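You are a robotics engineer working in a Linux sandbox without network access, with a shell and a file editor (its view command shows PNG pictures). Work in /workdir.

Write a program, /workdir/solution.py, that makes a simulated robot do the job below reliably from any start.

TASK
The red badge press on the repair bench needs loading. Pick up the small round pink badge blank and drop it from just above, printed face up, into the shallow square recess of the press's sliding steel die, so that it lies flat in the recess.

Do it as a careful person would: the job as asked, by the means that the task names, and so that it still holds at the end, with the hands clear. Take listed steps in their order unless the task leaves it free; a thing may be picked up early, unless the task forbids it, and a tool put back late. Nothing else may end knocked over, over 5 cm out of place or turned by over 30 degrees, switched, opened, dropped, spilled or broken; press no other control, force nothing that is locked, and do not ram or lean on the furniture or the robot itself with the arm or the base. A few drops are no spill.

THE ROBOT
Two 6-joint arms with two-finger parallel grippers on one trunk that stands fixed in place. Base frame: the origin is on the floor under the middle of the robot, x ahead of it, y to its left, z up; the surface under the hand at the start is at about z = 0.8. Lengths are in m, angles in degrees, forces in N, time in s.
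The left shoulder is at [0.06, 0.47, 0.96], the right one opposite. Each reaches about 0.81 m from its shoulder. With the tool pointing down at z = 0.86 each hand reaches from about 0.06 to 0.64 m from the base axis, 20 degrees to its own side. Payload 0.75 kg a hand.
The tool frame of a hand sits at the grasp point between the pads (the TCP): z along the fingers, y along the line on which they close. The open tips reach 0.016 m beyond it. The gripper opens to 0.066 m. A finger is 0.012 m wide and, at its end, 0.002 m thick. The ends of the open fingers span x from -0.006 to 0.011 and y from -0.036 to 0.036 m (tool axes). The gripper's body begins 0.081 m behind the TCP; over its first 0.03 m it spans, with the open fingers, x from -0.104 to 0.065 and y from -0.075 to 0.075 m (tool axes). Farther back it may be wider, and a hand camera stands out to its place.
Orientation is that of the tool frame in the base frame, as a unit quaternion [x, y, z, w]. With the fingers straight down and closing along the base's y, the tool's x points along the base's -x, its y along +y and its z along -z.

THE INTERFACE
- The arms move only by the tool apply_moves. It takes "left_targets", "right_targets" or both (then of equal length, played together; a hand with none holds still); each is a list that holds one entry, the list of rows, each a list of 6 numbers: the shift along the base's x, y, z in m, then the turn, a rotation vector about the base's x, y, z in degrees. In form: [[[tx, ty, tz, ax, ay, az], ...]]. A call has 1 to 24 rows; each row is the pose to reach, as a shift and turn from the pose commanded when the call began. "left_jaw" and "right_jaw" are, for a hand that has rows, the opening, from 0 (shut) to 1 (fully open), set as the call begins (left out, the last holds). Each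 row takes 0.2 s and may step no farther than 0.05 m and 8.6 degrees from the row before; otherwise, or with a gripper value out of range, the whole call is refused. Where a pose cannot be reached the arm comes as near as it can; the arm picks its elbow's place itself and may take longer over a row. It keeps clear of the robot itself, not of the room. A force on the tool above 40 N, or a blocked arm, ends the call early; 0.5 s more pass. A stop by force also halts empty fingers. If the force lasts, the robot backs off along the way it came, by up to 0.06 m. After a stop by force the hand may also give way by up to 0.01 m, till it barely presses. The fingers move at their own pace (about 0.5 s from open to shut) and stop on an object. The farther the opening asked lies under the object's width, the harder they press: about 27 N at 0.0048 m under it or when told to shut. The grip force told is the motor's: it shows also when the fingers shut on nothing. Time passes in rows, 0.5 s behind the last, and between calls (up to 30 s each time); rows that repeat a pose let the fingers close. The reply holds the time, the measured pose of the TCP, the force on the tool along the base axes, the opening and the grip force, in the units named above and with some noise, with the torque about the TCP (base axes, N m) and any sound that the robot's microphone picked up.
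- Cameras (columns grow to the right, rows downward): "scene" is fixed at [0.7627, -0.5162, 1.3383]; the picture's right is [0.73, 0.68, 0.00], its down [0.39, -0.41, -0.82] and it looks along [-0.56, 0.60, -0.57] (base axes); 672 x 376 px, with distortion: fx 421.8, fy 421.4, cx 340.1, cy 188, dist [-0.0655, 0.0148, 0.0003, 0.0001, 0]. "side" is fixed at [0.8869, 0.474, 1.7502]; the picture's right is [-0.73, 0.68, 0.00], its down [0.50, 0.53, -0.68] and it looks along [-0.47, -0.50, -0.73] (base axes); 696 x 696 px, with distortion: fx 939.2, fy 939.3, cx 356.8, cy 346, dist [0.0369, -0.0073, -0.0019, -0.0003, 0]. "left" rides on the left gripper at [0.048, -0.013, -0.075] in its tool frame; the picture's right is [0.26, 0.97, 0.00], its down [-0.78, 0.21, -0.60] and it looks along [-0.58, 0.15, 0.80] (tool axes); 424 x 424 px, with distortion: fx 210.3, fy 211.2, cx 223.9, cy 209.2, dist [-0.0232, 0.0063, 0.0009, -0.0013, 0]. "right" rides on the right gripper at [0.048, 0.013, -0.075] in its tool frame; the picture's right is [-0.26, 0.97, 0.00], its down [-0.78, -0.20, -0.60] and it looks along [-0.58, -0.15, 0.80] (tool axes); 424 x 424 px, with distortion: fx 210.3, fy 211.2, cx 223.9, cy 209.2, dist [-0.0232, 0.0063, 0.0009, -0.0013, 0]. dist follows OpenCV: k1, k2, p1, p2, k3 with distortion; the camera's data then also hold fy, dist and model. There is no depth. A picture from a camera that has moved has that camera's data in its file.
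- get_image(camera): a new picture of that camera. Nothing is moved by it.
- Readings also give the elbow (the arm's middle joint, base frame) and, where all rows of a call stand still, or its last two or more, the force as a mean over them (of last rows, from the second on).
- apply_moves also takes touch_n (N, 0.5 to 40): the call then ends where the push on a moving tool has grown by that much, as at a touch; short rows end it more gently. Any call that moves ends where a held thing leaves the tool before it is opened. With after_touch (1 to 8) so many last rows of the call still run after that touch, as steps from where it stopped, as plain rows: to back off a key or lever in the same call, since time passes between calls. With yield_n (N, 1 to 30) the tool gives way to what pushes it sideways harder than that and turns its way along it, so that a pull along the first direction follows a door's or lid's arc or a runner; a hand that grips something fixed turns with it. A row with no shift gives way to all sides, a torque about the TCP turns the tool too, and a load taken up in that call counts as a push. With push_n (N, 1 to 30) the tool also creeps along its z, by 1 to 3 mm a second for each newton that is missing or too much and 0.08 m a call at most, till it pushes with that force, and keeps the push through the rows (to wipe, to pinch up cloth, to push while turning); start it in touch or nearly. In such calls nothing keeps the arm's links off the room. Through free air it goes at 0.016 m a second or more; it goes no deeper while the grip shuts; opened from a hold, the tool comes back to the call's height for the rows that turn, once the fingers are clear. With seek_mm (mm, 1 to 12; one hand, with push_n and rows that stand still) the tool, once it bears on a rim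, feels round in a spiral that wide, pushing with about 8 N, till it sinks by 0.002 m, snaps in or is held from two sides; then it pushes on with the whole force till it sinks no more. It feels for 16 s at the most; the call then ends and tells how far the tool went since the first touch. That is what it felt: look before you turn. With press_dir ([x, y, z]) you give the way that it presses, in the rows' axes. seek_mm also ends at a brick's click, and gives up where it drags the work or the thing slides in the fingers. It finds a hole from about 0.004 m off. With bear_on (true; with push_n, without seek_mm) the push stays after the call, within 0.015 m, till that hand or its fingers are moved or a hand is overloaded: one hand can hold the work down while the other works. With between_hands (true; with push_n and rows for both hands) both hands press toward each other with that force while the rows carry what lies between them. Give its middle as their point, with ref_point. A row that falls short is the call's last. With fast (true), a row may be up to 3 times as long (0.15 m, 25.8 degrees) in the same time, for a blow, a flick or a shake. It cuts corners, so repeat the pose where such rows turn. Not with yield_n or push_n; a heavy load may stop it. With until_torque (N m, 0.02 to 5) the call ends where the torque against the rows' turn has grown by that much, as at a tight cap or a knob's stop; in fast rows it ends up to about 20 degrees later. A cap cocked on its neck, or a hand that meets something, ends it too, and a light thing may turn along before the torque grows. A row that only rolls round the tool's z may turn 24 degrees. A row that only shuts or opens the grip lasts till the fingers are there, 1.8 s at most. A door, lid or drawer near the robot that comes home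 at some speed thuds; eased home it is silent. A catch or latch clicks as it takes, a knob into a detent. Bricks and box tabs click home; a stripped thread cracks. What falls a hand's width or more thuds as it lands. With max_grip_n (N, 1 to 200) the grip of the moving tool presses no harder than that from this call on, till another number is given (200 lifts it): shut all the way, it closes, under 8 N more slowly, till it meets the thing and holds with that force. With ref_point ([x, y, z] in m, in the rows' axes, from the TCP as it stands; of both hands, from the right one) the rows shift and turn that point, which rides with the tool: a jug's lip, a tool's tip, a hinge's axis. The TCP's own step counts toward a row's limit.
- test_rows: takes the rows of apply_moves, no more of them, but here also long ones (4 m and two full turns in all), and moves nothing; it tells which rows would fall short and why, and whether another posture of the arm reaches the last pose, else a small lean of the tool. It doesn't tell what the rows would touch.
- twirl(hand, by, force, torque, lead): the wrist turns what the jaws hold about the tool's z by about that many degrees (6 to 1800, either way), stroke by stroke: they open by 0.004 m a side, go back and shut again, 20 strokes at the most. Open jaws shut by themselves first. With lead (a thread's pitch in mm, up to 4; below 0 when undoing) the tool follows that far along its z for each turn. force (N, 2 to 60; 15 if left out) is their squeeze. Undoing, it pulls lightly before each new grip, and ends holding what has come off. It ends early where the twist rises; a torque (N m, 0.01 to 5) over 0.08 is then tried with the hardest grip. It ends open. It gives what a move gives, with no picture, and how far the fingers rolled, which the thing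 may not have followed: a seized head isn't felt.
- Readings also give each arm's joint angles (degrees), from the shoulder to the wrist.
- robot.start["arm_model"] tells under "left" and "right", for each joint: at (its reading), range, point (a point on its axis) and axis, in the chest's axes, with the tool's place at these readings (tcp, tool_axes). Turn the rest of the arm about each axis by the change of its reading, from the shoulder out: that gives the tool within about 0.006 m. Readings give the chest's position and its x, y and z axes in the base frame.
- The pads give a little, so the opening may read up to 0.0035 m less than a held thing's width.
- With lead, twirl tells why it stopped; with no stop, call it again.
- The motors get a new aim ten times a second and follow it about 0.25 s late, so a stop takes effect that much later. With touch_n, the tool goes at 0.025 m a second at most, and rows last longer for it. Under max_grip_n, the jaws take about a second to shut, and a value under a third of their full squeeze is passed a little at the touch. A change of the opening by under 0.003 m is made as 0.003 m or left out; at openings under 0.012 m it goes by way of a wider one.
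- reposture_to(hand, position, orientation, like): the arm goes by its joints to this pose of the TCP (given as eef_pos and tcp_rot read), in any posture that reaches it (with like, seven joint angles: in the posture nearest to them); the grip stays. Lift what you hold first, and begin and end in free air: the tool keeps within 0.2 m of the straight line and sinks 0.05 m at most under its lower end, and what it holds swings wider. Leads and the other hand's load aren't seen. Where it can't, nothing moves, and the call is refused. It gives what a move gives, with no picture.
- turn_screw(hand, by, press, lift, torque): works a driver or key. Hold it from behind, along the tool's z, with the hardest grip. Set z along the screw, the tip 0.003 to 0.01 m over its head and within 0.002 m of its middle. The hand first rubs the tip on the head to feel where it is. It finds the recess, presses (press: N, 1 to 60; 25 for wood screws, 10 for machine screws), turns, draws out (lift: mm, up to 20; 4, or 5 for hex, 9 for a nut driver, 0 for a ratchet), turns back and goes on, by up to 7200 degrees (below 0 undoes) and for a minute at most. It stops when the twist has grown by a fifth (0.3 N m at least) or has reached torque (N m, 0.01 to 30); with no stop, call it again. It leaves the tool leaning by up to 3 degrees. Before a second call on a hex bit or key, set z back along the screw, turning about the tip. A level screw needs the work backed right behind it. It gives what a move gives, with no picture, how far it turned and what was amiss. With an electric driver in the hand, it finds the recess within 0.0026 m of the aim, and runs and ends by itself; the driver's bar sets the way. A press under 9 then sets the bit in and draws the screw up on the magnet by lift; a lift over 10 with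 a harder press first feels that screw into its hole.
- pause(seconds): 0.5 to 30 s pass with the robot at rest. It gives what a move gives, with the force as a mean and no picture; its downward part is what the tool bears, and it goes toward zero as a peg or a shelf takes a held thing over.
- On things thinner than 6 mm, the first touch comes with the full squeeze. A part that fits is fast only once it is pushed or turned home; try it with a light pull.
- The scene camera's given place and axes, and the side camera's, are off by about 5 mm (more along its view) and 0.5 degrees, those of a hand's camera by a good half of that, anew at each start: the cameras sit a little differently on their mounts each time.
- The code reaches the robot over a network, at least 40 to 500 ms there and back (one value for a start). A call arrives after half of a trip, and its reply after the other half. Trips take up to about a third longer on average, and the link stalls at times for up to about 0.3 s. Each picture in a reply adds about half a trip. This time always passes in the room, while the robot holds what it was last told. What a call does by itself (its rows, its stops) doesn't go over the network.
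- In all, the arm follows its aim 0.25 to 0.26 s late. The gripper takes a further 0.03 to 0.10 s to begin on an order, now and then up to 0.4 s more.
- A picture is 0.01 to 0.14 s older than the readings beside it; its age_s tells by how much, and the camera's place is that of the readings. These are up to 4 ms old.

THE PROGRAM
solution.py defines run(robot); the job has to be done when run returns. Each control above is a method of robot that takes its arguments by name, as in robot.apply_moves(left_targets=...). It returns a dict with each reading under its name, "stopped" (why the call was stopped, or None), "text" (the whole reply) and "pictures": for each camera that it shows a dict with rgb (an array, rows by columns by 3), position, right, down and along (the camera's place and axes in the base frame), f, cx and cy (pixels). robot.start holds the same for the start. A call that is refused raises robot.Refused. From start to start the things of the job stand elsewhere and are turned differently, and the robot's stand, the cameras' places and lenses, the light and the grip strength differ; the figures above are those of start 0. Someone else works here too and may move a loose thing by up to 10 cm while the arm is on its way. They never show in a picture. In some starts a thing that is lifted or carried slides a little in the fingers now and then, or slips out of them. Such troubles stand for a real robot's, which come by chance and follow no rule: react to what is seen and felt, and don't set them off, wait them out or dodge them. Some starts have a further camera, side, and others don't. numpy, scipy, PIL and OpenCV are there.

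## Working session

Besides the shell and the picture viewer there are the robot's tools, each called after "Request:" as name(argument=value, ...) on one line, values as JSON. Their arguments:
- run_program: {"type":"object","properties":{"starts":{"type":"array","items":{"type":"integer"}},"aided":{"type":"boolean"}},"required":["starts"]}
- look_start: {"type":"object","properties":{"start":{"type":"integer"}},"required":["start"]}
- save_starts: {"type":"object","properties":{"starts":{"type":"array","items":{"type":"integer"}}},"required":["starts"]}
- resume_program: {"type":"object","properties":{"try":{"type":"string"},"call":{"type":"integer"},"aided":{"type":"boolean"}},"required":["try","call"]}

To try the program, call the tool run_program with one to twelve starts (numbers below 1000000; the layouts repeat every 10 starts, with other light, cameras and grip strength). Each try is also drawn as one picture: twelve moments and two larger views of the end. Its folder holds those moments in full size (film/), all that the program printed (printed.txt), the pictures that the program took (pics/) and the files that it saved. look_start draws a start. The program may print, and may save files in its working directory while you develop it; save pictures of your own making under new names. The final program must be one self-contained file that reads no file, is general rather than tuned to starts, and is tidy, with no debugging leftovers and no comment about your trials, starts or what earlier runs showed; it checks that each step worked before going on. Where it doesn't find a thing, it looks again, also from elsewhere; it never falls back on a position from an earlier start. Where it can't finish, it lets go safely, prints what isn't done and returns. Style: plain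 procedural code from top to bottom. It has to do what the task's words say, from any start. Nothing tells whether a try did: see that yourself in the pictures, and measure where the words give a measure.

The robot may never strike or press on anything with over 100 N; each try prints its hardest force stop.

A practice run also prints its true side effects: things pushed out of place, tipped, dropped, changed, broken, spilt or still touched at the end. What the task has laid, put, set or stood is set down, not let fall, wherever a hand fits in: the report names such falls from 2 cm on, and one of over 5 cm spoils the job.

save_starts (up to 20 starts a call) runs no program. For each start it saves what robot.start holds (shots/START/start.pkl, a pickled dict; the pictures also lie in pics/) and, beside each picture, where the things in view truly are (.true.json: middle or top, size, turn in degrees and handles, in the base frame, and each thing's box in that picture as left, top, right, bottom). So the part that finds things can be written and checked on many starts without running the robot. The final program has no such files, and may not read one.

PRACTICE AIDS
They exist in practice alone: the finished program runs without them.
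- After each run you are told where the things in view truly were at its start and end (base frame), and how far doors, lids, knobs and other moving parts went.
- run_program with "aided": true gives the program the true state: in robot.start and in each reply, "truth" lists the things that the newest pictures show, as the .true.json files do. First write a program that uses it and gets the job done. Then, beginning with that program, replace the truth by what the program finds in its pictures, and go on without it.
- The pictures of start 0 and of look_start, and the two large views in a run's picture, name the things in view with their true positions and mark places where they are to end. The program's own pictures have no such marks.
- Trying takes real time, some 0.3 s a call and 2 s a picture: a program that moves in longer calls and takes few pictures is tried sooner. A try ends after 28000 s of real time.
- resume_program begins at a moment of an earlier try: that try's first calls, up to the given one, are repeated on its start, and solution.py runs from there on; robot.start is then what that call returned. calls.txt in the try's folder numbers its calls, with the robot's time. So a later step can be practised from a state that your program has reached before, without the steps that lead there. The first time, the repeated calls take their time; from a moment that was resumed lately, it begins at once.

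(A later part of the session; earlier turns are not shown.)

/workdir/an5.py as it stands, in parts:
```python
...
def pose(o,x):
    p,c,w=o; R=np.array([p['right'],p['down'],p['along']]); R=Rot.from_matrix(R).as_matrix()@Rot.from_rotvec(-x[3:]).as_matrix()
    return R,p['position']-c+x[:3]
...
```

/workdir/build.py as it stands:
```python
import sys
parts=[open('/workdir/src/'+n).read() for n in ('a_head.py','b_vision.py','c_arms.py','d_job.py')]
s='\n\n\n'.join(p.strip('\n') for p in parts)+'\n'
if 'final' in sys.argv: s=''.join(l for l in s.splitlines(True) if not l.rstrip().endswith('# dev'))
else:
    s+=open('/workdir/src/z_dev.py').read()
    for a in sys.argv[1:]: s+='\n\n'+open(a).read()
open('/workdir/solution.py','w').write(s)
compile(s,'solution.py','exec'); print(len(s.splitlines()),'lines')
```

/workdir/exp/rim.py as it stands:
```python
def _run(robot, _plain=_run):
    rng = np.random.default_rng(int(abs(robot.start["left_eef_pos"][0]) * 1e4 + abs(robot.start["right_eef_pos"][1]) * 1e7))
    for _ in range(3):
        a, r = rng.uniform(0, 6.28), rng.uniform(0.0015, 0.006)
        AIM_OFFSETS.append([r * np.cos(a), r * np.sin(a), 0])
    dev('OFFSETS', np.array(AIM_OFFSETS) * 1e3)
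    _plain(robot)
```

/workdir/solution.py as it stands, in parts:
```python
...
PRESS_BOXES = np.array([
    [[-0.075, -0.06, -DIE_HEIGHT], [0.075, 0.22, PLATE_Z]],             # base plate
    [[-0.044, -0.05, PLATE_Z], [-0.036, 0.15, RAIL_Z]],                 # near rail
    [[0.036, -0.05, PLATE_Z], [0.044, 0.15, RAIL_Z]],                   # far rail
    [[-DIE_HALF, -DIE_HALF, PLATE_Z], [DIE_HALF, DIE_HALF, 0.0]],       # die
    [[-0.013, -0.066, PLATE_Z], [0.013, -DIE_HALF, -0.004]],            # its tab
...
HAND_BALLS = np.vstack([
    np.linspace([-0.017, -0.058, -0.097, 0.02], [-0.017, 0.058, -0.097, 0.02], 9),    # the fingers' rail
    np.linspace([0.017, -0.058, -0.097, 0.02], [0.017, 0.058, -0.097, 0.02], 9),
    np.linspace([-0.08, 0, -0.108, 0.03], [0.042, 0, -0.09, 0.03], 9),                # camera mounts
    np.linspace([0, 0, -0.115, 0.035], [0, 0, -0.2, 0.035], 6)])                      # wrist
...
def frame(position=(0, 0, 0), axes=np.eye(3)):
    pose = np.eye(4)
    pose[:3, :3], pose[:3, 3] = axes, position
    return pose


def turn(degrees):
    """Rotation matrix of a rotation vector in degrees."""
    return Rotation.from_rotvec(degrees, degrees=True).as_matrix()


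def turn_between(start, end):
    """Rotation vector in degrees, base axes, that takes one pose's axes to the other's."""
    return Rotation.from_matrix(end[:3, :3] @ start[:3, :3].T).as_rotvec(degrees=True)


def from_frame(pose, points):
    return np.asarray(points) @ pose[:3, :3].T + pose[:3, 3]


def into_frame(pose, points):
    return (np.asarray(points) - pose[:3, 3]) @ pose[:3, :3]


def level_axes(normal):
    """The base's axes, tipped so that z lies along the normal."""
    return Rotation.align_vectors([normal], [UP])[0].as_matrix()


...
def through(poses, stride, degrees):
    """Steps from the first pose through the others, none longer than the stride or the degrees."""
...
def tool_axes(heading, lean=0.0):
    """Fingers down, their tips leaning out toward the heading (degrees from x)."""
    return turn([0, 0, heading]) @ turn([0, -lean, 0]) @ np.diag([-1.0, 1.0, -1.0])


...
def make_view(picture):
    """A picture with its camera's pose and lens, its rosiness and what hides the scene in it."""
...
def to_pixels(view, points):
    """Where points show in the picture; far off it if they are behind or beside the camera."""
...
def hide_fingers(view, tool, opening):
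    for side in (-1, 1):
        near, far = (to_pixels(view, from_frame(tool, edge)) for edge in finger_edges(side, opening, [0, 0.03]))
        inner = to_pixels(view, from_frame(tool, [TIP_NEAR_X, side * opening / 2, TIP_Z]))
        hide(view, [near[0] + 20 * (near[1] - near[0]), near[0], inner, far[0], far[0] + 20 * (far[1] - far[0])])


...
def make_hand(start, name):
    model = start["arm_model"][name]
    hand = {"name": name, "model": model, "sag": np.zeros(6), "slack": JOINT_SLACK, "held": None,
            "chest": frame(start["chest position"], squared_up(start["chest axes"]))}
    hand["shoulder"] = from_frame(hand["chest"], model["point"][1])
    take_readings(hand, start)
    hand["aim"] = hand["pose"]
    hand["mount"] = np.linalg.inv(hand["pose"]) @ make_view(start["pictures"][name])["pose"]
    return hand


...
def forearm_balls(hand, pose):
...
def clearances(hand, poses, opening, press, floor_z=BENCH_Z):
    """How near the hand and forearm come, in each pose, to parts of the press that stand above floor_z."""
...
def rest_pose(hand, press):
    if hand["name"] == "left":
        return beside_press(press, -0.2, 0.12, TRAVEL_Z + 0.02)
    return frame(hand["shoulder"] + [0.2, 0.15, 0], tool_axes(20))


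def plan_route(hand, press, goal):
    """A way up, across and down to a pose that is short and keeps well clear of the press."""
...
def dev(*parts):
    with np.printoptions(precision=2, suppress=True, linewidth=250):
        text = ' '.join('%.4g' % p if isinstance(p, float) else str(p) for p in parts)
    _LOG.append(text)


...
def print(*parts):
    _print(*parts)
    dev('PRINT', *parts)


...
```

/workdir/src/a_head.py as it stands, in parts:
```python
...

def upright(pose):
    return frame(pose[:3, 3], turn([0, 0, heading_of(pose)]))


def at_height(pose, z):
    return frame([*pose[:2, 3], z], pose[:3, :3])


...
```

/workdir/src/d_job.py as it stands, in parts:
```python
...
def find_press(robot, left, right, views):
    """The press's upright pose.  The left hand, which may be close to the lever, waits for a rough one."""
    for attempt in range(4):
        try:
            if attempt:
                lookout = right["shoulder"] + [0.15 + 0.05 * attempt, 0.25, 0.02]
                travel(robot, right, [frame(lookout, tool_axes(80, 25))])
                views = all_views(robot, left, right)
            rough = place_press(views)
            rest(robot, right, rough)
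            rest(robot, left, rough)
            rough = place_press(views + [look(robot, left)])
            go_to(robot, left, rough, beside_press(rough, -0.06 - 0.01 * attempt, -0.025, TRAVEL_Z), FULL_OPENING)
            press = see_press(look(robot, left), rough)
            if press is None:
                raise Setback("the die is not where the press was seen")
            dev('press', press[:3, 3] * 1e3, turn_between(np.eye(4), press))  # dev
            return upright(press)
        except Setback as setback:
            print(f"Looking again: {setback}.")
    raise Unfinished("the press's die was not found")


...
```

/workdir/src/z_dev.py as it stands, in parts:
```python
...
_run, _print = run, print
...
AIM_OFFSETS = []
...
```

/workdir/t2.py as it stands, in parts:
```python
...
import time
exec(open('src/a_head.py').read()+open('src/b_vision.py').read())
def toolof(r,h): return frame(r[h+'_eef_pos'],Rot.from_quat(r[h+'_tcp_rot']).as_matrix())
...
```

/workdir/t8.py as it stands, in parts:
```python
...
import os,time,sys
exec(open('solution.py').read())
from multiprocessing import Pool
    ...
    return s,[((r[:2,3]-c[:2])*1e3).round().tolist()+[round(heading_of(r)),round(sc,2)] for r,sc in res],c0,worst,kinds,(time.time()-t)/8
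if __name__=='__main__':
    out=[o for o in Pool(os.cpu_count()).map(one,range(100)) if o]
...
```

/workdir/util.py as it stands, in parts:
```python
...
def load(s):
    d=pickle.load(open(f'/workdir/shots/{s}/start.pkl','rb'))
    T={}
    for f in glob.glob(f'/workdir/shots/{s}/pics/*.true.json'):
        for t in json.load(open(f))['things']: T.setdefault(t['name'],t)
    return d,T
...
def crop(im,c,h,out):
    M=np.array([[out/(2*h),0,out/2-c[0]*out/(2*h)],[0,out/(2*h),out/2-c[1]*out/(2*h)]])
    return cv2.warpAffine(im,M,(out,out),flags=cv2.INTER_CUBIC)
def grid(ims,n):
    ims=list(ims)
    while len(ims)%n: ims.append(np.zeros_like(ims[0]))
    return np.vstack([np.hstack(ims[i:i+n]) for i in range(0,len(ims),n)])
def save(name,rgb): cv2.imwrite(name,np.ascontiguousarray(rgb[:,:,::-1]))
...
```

```bash
cd /workdir; cat > t9.py <<'EOF'
from util import *
exec(open('solution.py').read())
H={'shoulder':np.array([0.06,0.47,0.96])}
for s in (71,65,27):
    V=pickle.load(open(f'runs/020_start{s}/views.pkl','rb')); pose=V[-1]['tool']
    l=[l for l in open(f'runs/020_start{s}/dev.txt') if l.startswith('press')][0]
    v=[float(x) for x in l.replace('[',' ').replace(']',' ').split()[1:]]; P=frame(np.array(v[:3])/1e3,turn([0,0,v[5]]))
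    H['pose']=pose; H['name']='left'; route=plan_route(H,P,rest_pose(H,P)); st=[pose]+through([pose,*route],0.01,8)
    print(s,into_frame(P,pose[:3,3])*1e3,turn_between(frame(axes=tool_axes(0)),pose),len(route),(clearances(H,st,0.0466,P)*1e3).round()[:12])
    for nm,b in (('fore',forearm_balls(H,pose)),('hand',np.c_[from_frame(pose,HAND_BALLS[:,:3]),HAND_BALLS[:,3]])):
        l=into_frame(P,b[:,:3])[:,None]; B=PRESS_BOXES; D=np.linalg.norm(l-np.clip(l,B[:,0],B[:,1]),axis=2)-b[:,3:]
        print('   ',nm,D.min()*1e3,np.unravel_index(D.argmin(),D.shape))
EOF
python t9.py
```

```text
71 [ 2.5807  9.1849 43.28  ] [ -1.2629 -12.5142  -1.9517] 5 [ 1.  1.  9. 17. 19. 22. 20. 19. 19. 20. 21. 23.]
    fore 33.34591251193973 (np.int64(5), np.int64(18))
    hand 1.0961496112802707 (np.int64(8), np.int64(6))
65 [ 7.8288  0.714  38.99  ] [-3.898  -0.3439  2.1783] 4 [ 5.  5.  7.  9. 11. 13. 15. 18. 23. 29. 37. 45.]
    fore 5.424579103192537 (np.int64(4), np.int64(14))
    hand 4.7485438208567 (np.int64(8), np.int64(6))
27 [-0.0094  1.3805 36.86  ] [ 0.6878 -4.2417 -1.9489] 4 [12. 12. 14. 16. 18. 20. 23. 28. 34. 41. 49. 57.]
    fore 25.33304849098588 (np.int64(6), np.int64(18))
    hand 11.901122182169845 (np.int64(8), np.int64(6))
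```

```bash
cd /workdir && cat > t9.py <<'EOF'
from util import *
import re
exec(open('solution.py').read())
num=lambda l:[float(x) for x in re.findall(r'-?\d+\.?\d*(?:e-?\+?\d+)?',l)]
A=[]
for d in sorted(glob.glob('runs/01[45]_*')+glob.glob('runs/020_*')):
    L=open(d+'/dev.txt').read().split('\n'); i=[k for k,l in enumerate(L) if l.startswith('press')][0]
    v=np.array(num(L[i])); tcp=np.array(num([l for l in L[:i] if l.startswith('follow left')][-1])[1:4])
    die=np.array(num([l for l in L if 'over die' in l][-1].split(' die ')[2]))
    R=turn(v[3:]); Q=level_axes(R[:,2]).T; p2=tcp+Q@(v[:3]-tcp)
    A.append(np.r_[v[:3]-die[:3],p2-die[:3]])
    if '020' in d: print(d,A[-1].round(1),v[3:],die[3:])
A=np.array(A); print(A.mean(0),A.std(0),abs(A).max(0))
EOF
python t9.py
```

```text
runs/020_start27 [ 1.7 -1.1  3.  -0.4 -2.  -0.2] [ 1.2  -2.63 -2.05] [ 1.42 -2.46 -1.9 ]
runs/020_start65 [-3.8 -0.3 -3.2 -3.4  2.7 -1. ] [-3.41  0.53  1.95] [-3.59  0.22  2.11]
runs/020_start67 [ 2.4 -1.3  3.6 -0.1 -1.8  0.5] [ 0.6  -2.76 -1.56] [ 1.07 -2.31 -1.66]
runs/020_start71 [-2.3 -7.9 -3.7  1.  -6.3  2.5] [-1.86  3.69 -2.76] [-1.01  3.3  -2.02]
runs/020_start93 [ 1.2 -1.5  2.4 -0.3 -2.2  0.2] [ 0.87 -1.7  -1.88] [ 1.17 -1.3  -1.92]
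runs/020_start98 [ 2.9  0.1  4.3  0.1 -2.  -0.3] [ 2.53 -3.11 -1.95] [ 2.84 -2.68 -2.04]
[ 0.1358 -0.7279 -0.6012 -0.138  -0.2177 -0.5438] [2.3783 2.0969 2.8524 1.326  2.159  0.8679] [5.06   7.87   6.1    3.3957 6.2847 2.4807]
```

```bash
cd /workdir && python - <<'EOF'
p='src/a_head.py'; s=open(p).read()
old=s[s.index('def upright'):s.index('def at_height')]
new='''def upright(pose, pivot):
    """The pose, tipped about the pivot until its z is up."""
    back = level_axes(pose[:3, 2]).T
    return frame(pivot + back @ (pose[:3, 3] - pivot), back @ pose[:3, :3])


'''
s=s.replace(old,new); open(p,'w').write(s)
p='src/d_job.py'; s=open(p).read()
s=s.replace("            return upright(press)\n",'            return upright(press, left["pose"][:3, 3])      # its tilt is the error of the hand\'s reading\n')
open(p,'w').write(s)
EOF
cat > mkfall.py <<'EOF'
import sys
from util import *
plan=eval(sys.argv[1]); table={}
for s,offs in plan.items():
    d,_=load(s); table[tuple(np.round(d['left_eef_pos'],4).tolist())]=(np.array(offs)/1e3).tolist()
open('exp/fall.py','w').write(f'''def _run(robot, _plain=_run):
    table = {table!r}
    key = min(table, key=lambda k: np.linalg.norm(np.subtract(k, robot.start["left_eef_pos"])))
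    AIM_OFFSETS.extend(table[key])
    _plain(robot)
''')
EOF
cat > falls.py <<'EOF'
import sys,glob,re
n=sys.argv[1] if len(sys.argv)>1 else sorted(glob.glob('/workdir/runs/*'))[-1].split('/')[-1][:3]
for d in sorted(glob.glob(f'/workdir/runs/{n}_*'),key=lambda d:int(d.split('start')[1])):
    print('==',d.split('/')[-1]); on=False; nxt=False; last=''
    for l in open(d+'/dev.txt'):
        l=' '.join(l.split())
        if l.startswith('RELEASED'): on=nxt=True; print(l,end=' ')
        elif nxt and l.startswith('VIEW'): print(l); nxt=False
        elif on and l.startswith(('grip','lies','down','PRINT','TROUBLE','spots','Trace')): print('    ',l[:130])
        elif on and l.startswith('held') and not last.startswith(('held','over')): print('    ',l[:100])
        if l.startswith(('grip','held','down','over')): last=l
EOF
python mkfall.py "{7:[[-62,0,8],[-10,0,8],[0,5,2]],17:[[-75,0,5],[-20,0,8]],37:[[-85,0,-3],[-30,0,8]],47:[[-50,0,8],[3,-4,2]],57:[[-40,0,8],[-4,-4,2]]}" && python build.py exp/fall.py
```

```text
1063 lines
```

Request:
run_program(starts=[7,17,37,47,57], aided=true)

```text
start 7: the program ran to its end; ended at 250 s after 160 calls; force stops 0; side effects: none; picture: runs/021_start7/film.png
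truly, at the start (base frame, m): badge blank middle [0.394, 0.029, 0.802], turned 73.0 degrees; badge press die cup top [0.41, 0.16, 0.837], turned 0.0 degrees; badge press lever middle [0.41, 0.239, 1.139], turned to -0.0 degrees (shut 0.0, open 55.0); badge press ram middle [0.41, 0.275, 0.9], slid to 0.0 (shut 0.0, open 0.029); battery tester bay spring middle [0.545, 0.004, 0.827], slid to -0.0 (shut 0.0, open 0.003); battery tester test button middle [0.57, -0.034, 0.829], slid to -0.0 (shut 0.0, open 0.002); badge press die middle [0.41, 0.155, 0.829], slid to 0.0 (shut 0.0, open 0.115); battery tester middle [0.585, -0.015, 0.816], turned -90.0 degrees; badge press middle [0.41, 0.24, 0.895], turned 0.0 degrees; yellow patch cable middle [0.601, -0.21, 0.804]; flat batteries tray middle [0.56, 0.145, 0.808], turned -90.0 degrees; battery middle [0.69, 0.049, 0.811], turned -90.0 degrees; felt bench block middle [0.715, -0.005, 0.812], turned -90.0 degrees; battery middle [0.69, 0.083, 0.811], turned -90.0 degrees; solder reel middle [0.56, 0.28, 0.813], turned -90.0 degrees; battery tray middle [0.69, 0.1, 0.807], turned -90.0 degrees
truly, at the end (base frame, m): badge blank middle [0.41, 0.16, 0.839], turned -168.0 degrees; badge press die cup top [0.41, 0.16, 0.837], turned 0.0 degrees; badge press ram middle [0.41, 0.275, 0.9], slid to 0.0 (shut 0.0, open 0.029); badge press middle [0.41, 0.24, 0.895], turned 0.0 degrees; badge press die middle [0.41, 0.155, 0.829], slid to 0.0 (shut 0.0, open 0.115); badge press lever middle [0.41, 0.239, 1.139], turned to -0.0 degrees (shut 0.0, open 55.0); solder reel middle [0.56, 0.28, 0.813], turned -90.0 degrees; grey patch cable middle [0.601, -0.36, 0.804]; yellow patch cable middle [0.601, -0.21, 0.804]; flat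 batteries tray middle [0.56, 0.145, 0.808], turned -90.0 degrees; pedal board middle [0.58, 0.42, 0.81], turned -95.0 degrees; cassette middle [0.57, -0.56, 0.804], turned -98.0 degrees; battery tester test button middle [0.57, -0.034, 0.829], slid to -0.0 (shut 0.0, open 0.002); battery tester bay spring middle [0.545, 0.004, 0.827], slid to -0.0 (shut 0.0, open 0.003)
truly, parts that move: badge press lever turns from 0 (shut) to 55 (open) degrees: -0 at the start, -0 to -0 on the way, -0 at the end; badge press ram slides from 0 (shut) to 29 (open) mm: 0 at the start, 0 to 0 on the way, 0 at the end; battery tester bay spring slides from 0 (shut) to 3 (open) mm: -0 at the start, -0 to -0 on the way, -0 at the end; battery tester test button slides from 0 (shut) to 2 (open) mm: -0 at the start, -0 to -0 on the way, -0 at the end; badge press die slides from 0 (shut) to 115 (open) mm: 0 at the start, 0 to 0 on the way, 0 at the end
Trying again: the blank is not where it was seen.
Trying again: the blank is not where it was seen.
Trying again: the blank is not where it was seen.
Trying again: the blank is not where it was seen.
The blank lies flat in the die's recess, printed face up.

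start 17: the program ran to its end; ended at 496 s after 281 calls; force stops 0; side effects: none; picture: runs/021_start17/film.png
truly, at the start (base frame, m): badge blank middle [0.394, 0.029, 0.802], turned 73.0 degrees; badge press die cup top [0.41, 0.16, 0.837], turned 0.0 degrees; badge press lever middle [0.41, 0.239, 1.139], turned to -0.0 degrees (shut 0.0, open 55.0); badge press ram middle [0.41, 0.275, 0.9], slid to 0.0 (shut 0.0, open 0.029); badge press middle [0.41, 0.24, 0.895], turned 0.0 degrees; badge press die middle [0.41, 0.155, 0.829], slid to 0.0 (shut 0.0, open 0.115); battery tester bay spring middle [0.545, 0.004, 0.827], slid to -0.0 (shut 0.0, open 0.003); solder reel middle [0.56, 0.28, 0.813], turned -90.0 degrees; battery tester test button middle [0.57, -0.034, 0.829], slid to -0.0 (shut 0.0, open 0.002); battery tester middle [0.585, -0.015, 0.816], turned -90.0 degrees; pedal board middle [0.58, 0.42, 0.81], turned -95.0 degrees; flat batteries tray middle [0.56, 0.145, 0.808], turned -90.0 degrees; yellow patch cable middle [0.601, -0.21, 0.804]; brass tip cleaner middle [0.67, 0.26, 0.815], turned -90.0 degrees; weak valves tray middle [0.56, 0.58, 0.808], turned -90.0 degrees
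truly, at the end (base frame, m): badge blank middle [0.32, 0.16, 0.811], turned 138.0 degrees; badge press die cup top [0.41, 0.16, 0.837], turned 0.0 degrees; badge press ram middle [0.41, 0.275, 0.9], slid to 0.0 (shut 0.0, open 0.029); badge press middle [0.41, 0.24, 0.895], turned 0.0 degrees; badge press die middle [0.41, 0.155, 0.829], slid to 0.0 (shut 0.0, open 0.115); badge press lever middle [0.41, 0.239, 1.139], turned to -0.0 degrees (shut 0.0, open 55.0); solder reel middle [0.56, 0.28, 0.813], turned -90.0 degrees; grey patch cable middle [0.601, -0.36, 0.804]; yellow patch cable middle [0.601, -0.21, 0.804]; flat batteries tray middle [0.56, 0.145, 0.808], turned -90.0 degrees; pedal board middle [0.58, 0.42, 0.81], turned -95.0 degrees; cassette middle [0.57, -0.56, 0.804], turned -98.0 degrees; battery tester test button middle [0.57, -0.034, 0.829], slid to -0.0 (shut 0.0, open 0.002); battery tester bay spring middle [0.545, 0.004, 0.827], slid to -0.0 (shut 0.0, open 0.003)
truly, parts that move: badge press lever turns from 0 (shut) to 55 (open) degrees: -0 at the start, -0 to -0 on the way, -0 at the end; badge press ram slides from 0 (shut) to 29 (open) mm: 0 at the start, 0 to 0 on the way, 0 at the end; badge press die slides from 0 (shut) to 115 (open) mm: 0 at the start, 0 to 0 on the way, 0 at the end; battery tester bay spring slides from 0 (shut) to 3 (open) mm: -0 at the start, -0 to -0 on the way, -0 at the end; battery tester test button slides from 0 (shut) to 2 (open) mm: -0 at the start, -0 to -0 on the way, -0 at the end
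Trying again: the blank is not where it was seen.
Trying again: the blank is not where it was seen.
Trying again: the blank is not where it was seen.
Trying again: the blank is not where it was seen.
Trying again: the blank is not where it was seen.
Trying again: the blank is not where it was seen.
Trying again: the blank is not where it was seen.
Trying again: the blank is not where it was seen.
Trying again: the blank is not where it was seen.
Trying again: the blank is not where it was seen.
Trying again: the blank is not where it was seen.
Trying again: the blank is not where it was seen.
Trying again: the blank is not where it was seen.
Trying again: the blank is not where it was seen.
Trying again: the blank is not where it was seen.
Trying again: the blank is not where it was seen.
Trying again: the blank is not where it was seen.
Trying again: the blank is not where it was seen.
Trying again: the blank is not where it was seen.
Trying again: the blank is not where it was seen.
Trying again: the blank is not where it was seen.
Trying again: the blank is not where it was seen.
Trying again: the blank is not where it was seen.
Trying again: the blank is not where it was seen.
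Not done: the blank is not in the die's recess, as too many steps went wrong.

start 37: the program ran to its end; ended at 225 s after 145 calls; force stops 0; side effects: blank tipped; picture: runs/021_start37/film.png
truly, at the start (base frame, m): badge blank middle [0.394, 0.029, 0.802], turned 73.0 degrees; badge press die cup top [0.41, 0.16, 0.837], turned 0.0 degrees; badge press lever middle [0.41, 0.239, 1.139], turned to -0.0 degrees (shut 0.0, open 55.0); badge press ram middle [0.41, 0.275, 0.9], slid to 0.0 (shut 0.0, open 0.029); badge press middle [0.41, 0.24, 0.895], turned 0.0 degrees; badge press die middle [0.41, 0.155, 0.829], slid to 0.0 (shut 0.0, open 0.115); solder reel middle [0.56, 0.28, 0.813], turned -90.0 degrees; flat batteries tray middle [0.56, 0.145, 0.808], turned -90.0 degrees; battery tester bay spring middle [0.545, 0.004, 0.827], slid to -0.0 (shut 0.0, open 0.003); battery tester test button middle [0.57, -0.034, 0.829], slid to -0.0 (shut 0.0, open 0.002); battery tester middle [0.585, -0.015, 0.816], turned -90.0 degrees; pedal board middle [0.58, 0.42, 0.81], turned -95.0 degrees; yellow patch cable middle [0.601, -0.21, 0.804]; brass tip cleaner middle [0.67, 0.26, 0.815], turned -90.0 degrees
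truly, at the end (base frame, m): badge blank middle [0.368, 0.161, 0.833], turned 82.0 degrees; badge press die cup top [0.41, 0.16, 0.837], turned 0.0 degrees; badge press ram middle [0.41, 0.275, 0.9], slid to 0.0 (shut 0.0, open 0.029); badge press middle [0.41, 0.24, 0.895], turned 0.0 degrees; badge press die middle [0.41, 0.155, 0.829], slid to 0.0 (shut 0.0, open 0.115); badge press lever middle [0.41, 0.239, 1.139], turned to -0.0 degrees (shut 0.0, open 55.0); solder reel middle [0.56, 0.28, 0.813], turned -90.0 degrees; grey patch cable middle [0.601, -0.36, 0.804]; yellow patch cable middle [0.601, -0.21, 0.804]; flat batteries tray middle [0.56, 0.145, 0.808], turned -90.0 degrees; pedal board middle [0.58, 0.42, 0.81], turned -95.0 degrees; cassette middle [0.57, -0.56, 0.804], turned -98.0 degrees; battery tester test button middle [0.57, -0.034, 0.829], slid to -0.0 (shut 0.0, open 0.002); battery tester bay spring middle [0.545, 0.004, 0.827], slid to -0.0 (shut 0.0, open 0.003)
truly, parts that move: badge press lever turns from 0 (shut) to 55 (open) degrees: -0 at the start, -0 to -0 on the way, -0 at the end; badge press ram slides from 0 (shut) to 29 (open) mm: 0 at the start, 0 to 0 on the way, 0 at the end; badge press die slides from 0 (shut) to 115 (open) mm: 0 at the start, 0 to 0 on the way, 0 at the end; battery tester bay spring slides from 0 (shut) to 3 (open) mm: -0 at the start, -0 to -0 on the way, -0 at the end; battery tester test button slides from 0 (shut) to 2 (open) mm: -0 at the start, -0 to -0 on the way, -0 at the end
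Trying again: the blank is not where it was seen.
Trying again: the left arm stopped: stopped in row 7 (left hand): the held thing left the tool; the commanded pose is now the measured one.
Trying again: the blank is no longer in the hand.
Trying again: the blank is not where it was seen.
Not done: the blank is not in the die's recess, as no hand can get at the blank.

start 47: the program ran to its end; ended at 458 s after 326 calls; force stops 0; side effects: blank tipped; picture: runs/021_start47/film.png
truly, at the start (base frame, m): badge blank middle [0.394, 0.029, 0.802], turned 73.0 degrees; badge press die cup top [0.41, 0.16, 0.837], turned 0.0 degrees; badge press lever middle [0.41, 0.239, 1.139], turned to -0.0 degrees (shut 0.0, open 55.0); badge press ram middle [0.41, 0.275, 0.9], slid to 0.0 (shut 0.0, open 0.029); badge press middle [0.41, 0.24, 0.895], turned 0.0 degrees; badge press die middle [0.41, 0.155, 0.829], slid to 0.0 (shut 0.0, open 0.115); solder reel middle [0.56, 0.28, 0.813], turned -90.0 degrees; pedal board middle [0.58, 0.42, 0.81], turned -95.0 degrees; battery tester test button middle [0.57, -0.034, 0.829], slid to -0.0 (shut 0.0, open 0.002); flat batteries tray middle [0.56, 0.145, 0.808], turned -90.0 degrees; battery tester middle [0.585, -0.015, 0.816], turned -90.0 degrees; brass tip cleaner middle [0.67, 0.26, 0.815], turned -90.0 degrees; weak valves tray middle [0.56, 0.58, 0.808], turned -90.0 degrees; yellow patch cable middle [0.601, -0.21, 0.804]; preamp board middle [0.7, 0.42, 0.81], turned -86.0 degrees; battery middle [0.69, 0.151, 0.811], turned -90.0 degrees
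truly, at the end (base frame, m): badge blank middle [0.36, 0.159, 0.83], turned 127.0 degrees; badge press die cup top [0.41, 0.16, 0.837], turned 0.0 degrees; badge press ram middle [0.41, 0.275, 0.9], slid to 0.0 (shut 0.0, open 0.029); badge press middle [0.41, 0.24, 0.895], turned 0.0 degrees; badge press die middle [0.41, 0.155, 0.829], slid to 0.0 (shut 0.0, open 0.115); badge press lever middle [0.41, 0.239, 1.139], turned to -0.0 degrees (shut 0.0, open 55.0); solder reel middle [0.56, 0.28, 0.813], turned -90.0 degrees; grey patch cable middle [0.601, -0.36, 0.804]; yellow patch cable middle [0.601, -0.21, 0.804]; flat batteries tray middle [0.56, 0.145, 0.808], turned -90.0 degrees; pedal board middle [0.58, 0.42, 0.81], turned -95.0 degrees; cassette middle [0.57, -0.56, 0.804], turned -98.0 degrees; battery tester test button middle [0.57, -0.034, 0.829], slid to -0.0 (shut 0.0, open 0.002)
truly, parts that move: badge press lever turns from 0 (shut) to 55 (open) degrees: -0 at the start, -0 to -0 on the way, -0 at the end; badge press ram slides from 0 (shut) to 29 (open) mm: 0 at the start, 0 to 0 on the way, 0 at the end; badge press die slides from 0 (shut) to 115 (open) mm: 0 at the start, 0 to 0 on the way, 0 at the end; battery tester test button slides from 0 (shut) to 2 (open) mm: -0 at the start, -0 to -0 on the way, -0 at the end; battery tester bay spring slides from 0 (shut) to 3 (open) mm: -0 at the start, -0 to -0 on the way, -0 at the end
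Trying again: the blank is not where it was seen.
Trying again: the blank is not where it was seen.
Trying again: the blank is not where it was seen.
Trying again: a pose is beyond the left arm's reach.
Trying again: the blank is not where it was seen.
Trying again: a pose is beyond the left arm's reach.
Trying again: the blank is not where it was seen.
Trying again: a pose is beyond the left arm's reach.
Trying again: the blank is not where it was seen.
Trying again: the blank is not where it was seen.
Trying again: the blank is not where it was seen.
Trying again: a pose is beyond the left arm's reach.
Trying again: the blank is not where it was seen.
Trying again: the blank is not where it was seen.
Trying again: the blank is not where it was seen.
Trying again: the blank is not where it was seen.
Looking again: the press is not in plain sight.
Trying again: the blank is not where it was seen.
Trying again: the blank is not where it was seen.
Trying again: the blank is not where it was seen.
Trying again: the blank is not where it was seen.
Trying again: the blank is not where it was seen.
Trying again: the blank is not where it was seen.
Trying again: the blank is not where it was seen.
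Trying again: the blank is not where it was seen.
Not done: the blank is not in the die's recess, as too many steps went wrong.

start 57: the program ran to its end; ended at 194 s after 119 calls; force stops 0; side effects: blank tipped; picture: runs/021_start57/film.png
truly, at the start (base frame, m): badge blank middle [0.394, 0.029, 0.802], turned 73.0 degrees; badge press die cup top [0.41, 0.16, 0.837], turned 0.0 degrees; badge press lever middle [0.41, 0.239, 1.139], turned to -0.0 degrees (shut 0.0, open 55.0); badge press ram middle [0.41, 0.275, 0.9], slid to 0.0 (shut 0.0, open 0.029); badge press die middle [0.41, 0.155, 0.829], slid to 0.0 (shut 0.0, open 0.115); badge press middle [0.41, 0.24, 0.895], turned 0.0 degrees; battery tester bay spring middle [0.545, 0.004, 0.827], slid to -0.0 (shut 0.0, open 0.003); battery tester test button middle [0.57, -0.034, 0.829], slid to -0.0 (shut 0.0, open 0.002); battery tester middle [0.585, -0.015, 0.816], turned -90.0 degrees; yellow patch cable middle [0.601, -0.21, 0.804]; flat batteries tray middle [0.56, 0.145, 0.808], turned -90.0 degrees; solder reel middle [0.56, 0.28, 0.813], turned -90.0 degrees; grey patch cable middle [0.601, -0.36, 0.804]; battery middle [0.69, 0.049, 0.811], turned -90.0 degrees; felt bench block middle [0.715, -0.005, 0.812], turned -90.0 degrees; battery middle [0.69, 0.083, 0.811], turned -90.0 degrees
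truly, at the end (base frame, m): badge blank middle [0.322, 0.15, 0.811], turned 125.0 degrees; badge press die cup top [0.41, 0.16, 0.837], turned 0.0 degrees; badge press ram middle [0.41, 0.275, 0.9], slid to 0.0 (shut 0.0, open 0.029); badge press middle [0.41, 0.24, 0.895], turned 0.0 degrees; badge press die middle [0.41, 0.155, 0.829], slid to 0.0 (shut 0.0, open 0.115); badge press lever middle [0.41, 0.239, 1.139], turned to -0.0 degrees (shut 0.0, open 55.0); solder reel middle [0.56, 0.28, 0.813], turned -90.0 degrees; grey patch cable middle [0.601, -0.36, 0.804]; yellow patch cable middle [0.601, -0.21, 0.804]; flat batteries tray middle [0.56, 0.145, 0.808], turned -90.0 degrees; pedal board middle [0.58, 0.42, 0.81], turned -95.0 degrees; cassette middle [0.57, -0.56, 0.804], turned -98.0 degrees; battery tester test button middle [0.57, -0.034, 0.829], slid to -0.0 (shut 0.0, open 0.002); battery tester bay spring middle [0.545, 0.004, 0.827], slid to -0.0 (shut 0.0, open 0.003)
truly, parts that move: badge press lever turns from 0 (shut) to 55 (open) degrees: -0 at the start, -0 to -0 on the way, -0 at the end; badge press ram slides from 0 (shut) to 29 (open) mm: 0 at the start, 0 to 0 on the way, 0 at the end; badge press die slides from 0 (shut) to 115 (open) mm: 0 at the start, 0 to 0 on the way, 0 at the end; battery tester bay spring slides from 0 (shut) to 3 (open) mm: -0 at the start, -0 to -0 on the way, -0 at the end; battery tester test button slides from 0 (shut) to 2 (open) mm: -0 at the start, -0 to -0 on the way, -0 at the end
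Trying again: the blank is not where it was seen.
Not done: the blank is not in the die's recess, as no blank was found with its printed face up.
```

```bash
cd /workdir && python falls.py | cut -c1-150 | head -120
```

```text
== 021_start7
RELEASED [-62. 0. 8.] VIEW 17 left call 39 [[0.347, 0.159, 0.821]]
     grip 61.16 left 22.67 0 [-60.75 -1.62 -16.45] [-23.03 -8.98]
     PRINT Trying again: the blank is not where it was seen.
     spots [(np.float64(1.32), array([609., -62., 804.])), (np.float64(1.49), array([601., 177., 804.])), (np.float64(2.55), array([655
     grip 41.05 left 2.555 0 [-59.02 -4.55 -13.11] [-16.53 0.21]
     down [-1.57 -0.29 1.48] [-0.01 0.33 -0.35]
     held [4.85 0.2 9.94] [-0.3 -0.43] w 0.0369
RELEASED [-10. 0. 8.] VIEW 30 left call 70 [[0.4, 0.159, 0.841]]
     lies [-10.36 -0.61 -0.78] [ 5.96 -0.12]
     grip 74.27 left -2.828 0 [-9.94 -0.62 3.2 ] [ 5.95 -0.39]
     down [ 0.16 0.37 -1.3 ] [ 0.1 -0.11 -0.08]
     down [-0.11 0.65 -1.2 ] [ 0.07 0.46 -0.42]
     down [-0.33 0.61 -1.43] [ 0.44 0.26 -0.66]
     held [ 5.18 0.2 13.37] [-0.62 -0.35] w 0.0366
RELEASED [0. 5. 2.] VIEW 45 left call 101 [[0.41, 0.164, 0.841]]
     lies [ 0.37 4.52 -1.22] [-0.23 -4.79]
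     grip 53.47 left -91.57 0 [0.35 4.19 2.76] [-0.44 -4.77]
     PRINT Trying again: the blank is not where it was seen.
     spots [(np.float64(1.2), array([605., -60., 804.])), (np.float64(1.5), array([601., 177., 804.])), (np.float64(1.87), array([672.,
     lies [ 0.45 4.56 -0.94] [ 0.11 -4.93]
     grip 64.41 left -91.56 0 [0.45 4.21 3.05] [-0.12 -4.93]
     PRINT Trying again: the blank is not where it was seen.
     spots [(np.float64(1.5), array([601., 177., 804.])), (np.float64(1.52), array([610., -64., 804.])), (np.float64(2.07), array([550.
     lies [ 0.45 4.58 -1.1 ] [ 0.11 -4.73]
     grip 80.24 left -91.56 0 [0.46 4.25 2.89] [-0.11 -4.73]
     down [ 0.12 0.11 -1.03] [ 0.23 -0.03 0.07]
     down [-0.03 0.15 -1.02] [0.25 0.19 0. ]
     down [-0.45 0.23 -0.99] [0.47 0.26 0.25]
     held [ 4.28 0.16 13.02] [-0.56 0.23] w 0.0366
RELEASED [0. 0. 0.] VIEW 68 left call 158 [[0.41, 0.16, 0.839]]
     lies [-0.18 0.45 -2.86] [-0.28 -0.04]
     PRINT The blank lies flat in the die's recess, printed face up.
== 021_start17
RELEASED [-75. 0. 5.] VIEW 28 left call 69 [[0.32, 0.16, 0.811]]
     grip 78.39 left 0.07088 0 [-87.46 -1.36 -28.4 ] [-0.21 -6.94]
     PRINT Trying again: the blank is not where it was seen.
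     spots [(np.float64(1.08), array([423., 100., 804.])), (np.float64(1.23), array([264., 371., 804.])), (np.float64(2.32), array([410
     grip 90.22 left -0.07573 0 [-86.92 -3.51 -25.8 ] [-24.98 -0.41]
     PRINT Trying again: the blank is not where it was seen.
     spots [(np.float64(1.11), array([421., 104., 804.])), (np.float64(1.22), array([264., 371., 804.])), (np.float64(2.21), array([409
     grip 110.5 left -0.005462 0 [-86.56 -3.15 -25.87] [-25.52 0.59]
     PRINT Trying again: the blank is not where it was seen.
     spots [(np.float64(1.09), array([423., 100., 804.])), (np.float64(2.3), array([406., 374., 804.]))]
     grip 65.83 left -0.05576 0 [-86.83 -3.39 -25.51] [-24.72 -0.72]
     PRINT Trying again: the blank is not where it was seen.
     spots [(np.float64(1.05), array([423., 101., 804.])), (np.float64(2.26), array([406., 374., 804.]))]
     grip 295.1 right 7.043 45 [-86.48 -3.47 -26.22] [-27.89 -6.57]
     PRINT Trying again: the blank is not where it was seen.
     spots [(np.float64(1.08), array([423., 101., 804.])), (np.float64(1.22), array([264., 371., 804.])), (np.float64(2.32), array([403
     grip 155.7 left -0.01293 0 [-86.53 -3.27 -25.76] [-25.16 -0.55]
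     PRINT Trying again: the blank is not where it was seen.
     spots [(np.float64(1.09), array([423., 101., 804.])), (np.float64(1.22), array([264., 371., 804.])), (np.float64(2.29), array([406
     grip 165.4 left -0.03224 0 [-86.75 -3.24 -25.71] [-24.55 0.45]
     PRINT Trying again: the blank is not where it was seen.
     TROUBLE too many steps went wrong
     grip 656.8 right -2.915 45 [-85.59 1.09 -29.49] [ 12.02 -20.4 ]
     PRINT Trying again: the blank is not where it was seen.
     spots [(np.float64(1.04), array([423., 100., 804.])), (np.float64(1.17), array([264., 371., 804.])), (np.float64(2.26), array([402
     grip 117 left 0.01495 0 [-86.32 -2.2 -26.25] [-27.26 -1.33]
     PRINT Trying again: the blank is not where it was seen.
     grip 13.13 left -3.478 0 [-111.5 -10.8 -1.32] [-26.47 1.15]
     PRINT Trying again: the blank is not where it was seen.
     spots [(np.float64(1.08), array([423., 100., 804.])), (np.float64(1.19), array([264., 371., 804.])), (np.float64(2.28), array([407
     grip 122.8 left -0.009877 0 [-86.31 -2.47 -26.54] [-27.02 1.05]
     PRINT Trying again: the blank is not where it was seen.
     grip 25.83 left -3.354 0 [-111.49 -9.43 -1.6 ] [-26.9 1.21]
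     PRINT Trying again: the blank is not where it was seen.
     spots [(np.float64(1.16), array([423., 100., 804.])), (np.float64(1.18), array([264., 371., 804.])), (np.float64(2.22), array([404
     grip 130.5 left -0.01367 0 [-86.54 -2.26 -26.05] [-24.87 0.83]
     PRINT Trying again: the blank is not where it was seen.
     spots [(np.float64(1.06), array([423., 101., 804.])), (np.float64(2.14), array([404., 374., 804.]))]
     grip 175.1 left 0.03303 0 [-86.06 -2.29 -26.26] [-26.75 -1.76]
     PRINT Trying again: the blank is not where it was seen.
     grip 51.06 left -3.373 0 [-111.08 -10.15 -1.32] [-26.73 0.81]
     PRINT Trying again: the blank is not where it was seen.
     TROUBLE too many steps went wrong
     grip 692.4 right -2.907 33 [-85.93 1.06 -29.54] [ 11.38 -22.01]
     PRINT Trying again: the blank is not where it was seen.
     spots [(np.float64(1.09), array([424., 101., 804.])), (np.float64(1.22), array([264., 371., 804.])), (np.float64(2.16), array([408
     grip 112.5 left -0.01891 0 [-86.52 -2.7 -26.19] [-26. -1.21]
     PRINT Trying again: the blank is not where it was seen.
     grip 21.65 left -3.412 0 [-111.37 -10.6 -0.86] [-26.34 0.79]
     PRINT Trying again: the blank is not where it was seen.
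     spots [(np.float64(1.06), array([423., 100., 804.])), (np.float64(1.22), array([264., 371., 804.])), (np.float64(2.24), array([402
     grip 53.68 left -0.03703 0 [-86.92 -2.45 -25.7 ] [-24.57 0.87]
     PRINT Trying again: the blank is not where it was seen.
     grip 46.1 left -4.374 0 [-118. -13.04 0.74] [-27.67 0.97]
     PRINT Trying again: the blank is not where it was seen.
     spots [(np.float64(1.14), array([423., 100., 804.])), (np.float64(1.2), array([264., 371., 804.])), (np.float64(2.24), array([402.
     grip 126.9 left -0.02706 0 [-86.79 -2.49 -26.17] [-26.01 -0.69]
     PRINT Trying again: the blank is not where it was seen.
     grip 53.86 left -3.309 0 [-110.8 -10.15 -1.03] [-26.47 0.66]
     PRINT Trying again: the blank is not where it was seen.
     grip 109.4 left -4.172 0 [-116.15 -13.12 0.1 ] [-28.1 -0.37]
     PRINT Trying again: the blank is not where it was seen.
     TROUBLE too many steps went wrong
     PRINT Not done: the blank is not in the die's recess, as too many steps went wrong.
== 021_start37
RELEASED [-85. 0. -3.] VIEW 20 left call 48 [[0.314, 0.16, 0.802]]
     spots [(np.float64(0.86), array([416., 98., 804.])), (np.float64(1.32), array([204., 399., 804.])), (np.float64(1.5), array([202.,
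     grip 1.208 left -1.667 0 [-103.93 0.5 -35.15] [0. 0.]
     down [-1.43 -1.99 0.28] [ 0. -0.02 -0.18]
     held [ 5.87 0. 11.62] [-0.13 -0.04] w 0.0369
RELEASED [-30. 0. 8.] VIEW 33 left call 79 [[0.38, 0.16, 0.842]]
     grip 28.73 left 25.86 0 [-28.55 2.23 4.18] [-2.33 -1.39]
     down [-0.27 -1.19 0.51] [-0.32 0.39 -0.05]
     held [ 4.8 0.02 11.45] [-0.44 0.04] w 0.0366
     PRINT Trying again: the left arm stopped: stopped in row 7 (left hand): the held thing left the tool; the commanded pose is now th
     PRINT Trying again: the blank is no longer in the hand.
     spots [(np.float64(0.93), array([416., 99., 804.])), (np.float64(1.36), array([203., 397., 804.])), (np.float64(1.53), array([202.
     TROUBLE no hand can get at the blank
     grip 682.5 left -15.09 9 [-38.92 1.81 -5.09] [ 5.18 -25.03]
     PRINT Trying again: the blank is not where it was seen.
     spots [(np.float64(0.89), array([416., 99., 804.])), (np.float64(1.38), array([204., 398., 804.])), (np.float64(1.43), array([201.
     TROUBLE no hand can get at the blank
     spots [(np.float64(0.85), array([417., 98., 804.])), (np.float64(1.3), array([204., 401., 804.])), (np.float64(1.45), array([202.,
     TROUBLE no hand can get at the blank
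     PRINT Not done: the blank is not in the die's recess, as no hand can get at the blank.
== 021_start47
```

```bash
cd /workdir; python build.py >/dev/null; cat > t10.py <<'EOF'
from util import *
import sys
exec(open('solution.py').read())
def remake(v):
    V=make_view(dict(rgb=v['rgb'],position=v['pose'][:3,3],right=v['pose'][:3,0],down=v['pose'][:3,1],along=v['pose'][:3,2],f=v['lens'][0,0],fy=v['lens'][1,1],cx=v['lens'][0,2],cy=v['lens'][1,2],dist=v['dist']))
    hide_fingers(V,v['tool'],v['opening']); return V
def truth_of(v):
    t=[t for t in v['truth'] or [] if t['name']=='badge blank']; return t[0] if t else None
if __name__=='__main__':
    ims=[]
    for s in (7,17,37,47,57):
        L=open(f'runs/021_start{s}/dev.txt').read().split('\n'); Vs=pickle.load(open(f'runs/021_start{s}/views.pkl','rb'))
        idx=[]; last=None
        for l in L:
            if l.startswith('VIEW'): last=int(l.split()[1])
            if 'not where it was seen' in l: idx.append(last)
        print(s,idx,len(Vs))
        pick=idx[1:4] if s==7 else idx[:2] if s in(17,37) else idx[:3] if s==47 else [idx[0],len(Vs)-5,len(Vs)-7]
        for i in pick:
            v=Vs[i]; V=remake(v); t=truth_of(v)
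            if t is None: c=(212,212); h=212
            else: c=to_pixels(V,np.array(t['centre'])); h=85
            im=crop(v['rgb'],c,h,250); cv2.putText(im,f'{s}:{i} {v["name"][0]} '+(str(t.get('tilt')) if t else '-'),(3,15),0,0.5,(255,255,255),1); ims.append(im)
    save('m_a.png',grid(ims[:15],5))
EOF
python t10.py; python falls.py | sed -n '/start47/,$p' | grep -vE "spots|not where" | cut -c1-110 | awk 'NR<8 || /start57/{f=1} f&&n++<7 || /start57/{print; if(/start57/)n=0}'
```

```text
7 [5, 18, 47, 52] 70
17 [5, 31, 35, 38, 42, 45, 49, 52, 58, 61, 65, 68, 70, 73, 76, 80, 86, 89, 94, 98, 101, 104, 109, 113] 114
37 [5, 49] 62
47 [17, 25, 28, 42, 52, 66, 69, 72, 82, 85, 92, 98, 107, 110, 113, 116, 119, 122, 129, 132] 133
57 [5] 51
== 021_start47
RELEASED [-50. 0. 8.] VIEW 14 left call 33 [[0.36, 0.159, 0.83]]
     grip 355.4 left -6.002 0 [-47.66 0.31 -8.68] [ -1.79 -11.15]
     grip 330.2 left -5.924 15 [-47.73 1.21 -10.23] [13.8 -9.97]
     grip 23.14 left 0.4325 0 [-79.44 -5.03 24.46] [-34.54 -1.1 ]
     grip 339.7 left -5.932 12 [-48.08 1.45 -10.09] [13.63 -9.83]
     PRINT Trying again: a pose is beyond the left arm's reach.
== 021_start57
RELEASED [-40. 0. 8.] VIEW 19 left call 46 [[0.322, 0.15, 0.811]]
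     TROUBLE no blank was found with its printed face up
     TROUBLE no blank was found with its printed face up
     TROUBLE no blank was found with its printed face up
     PRINT Not done: the blank is not in the die's recess, as no blank was found with its printed face up.
```

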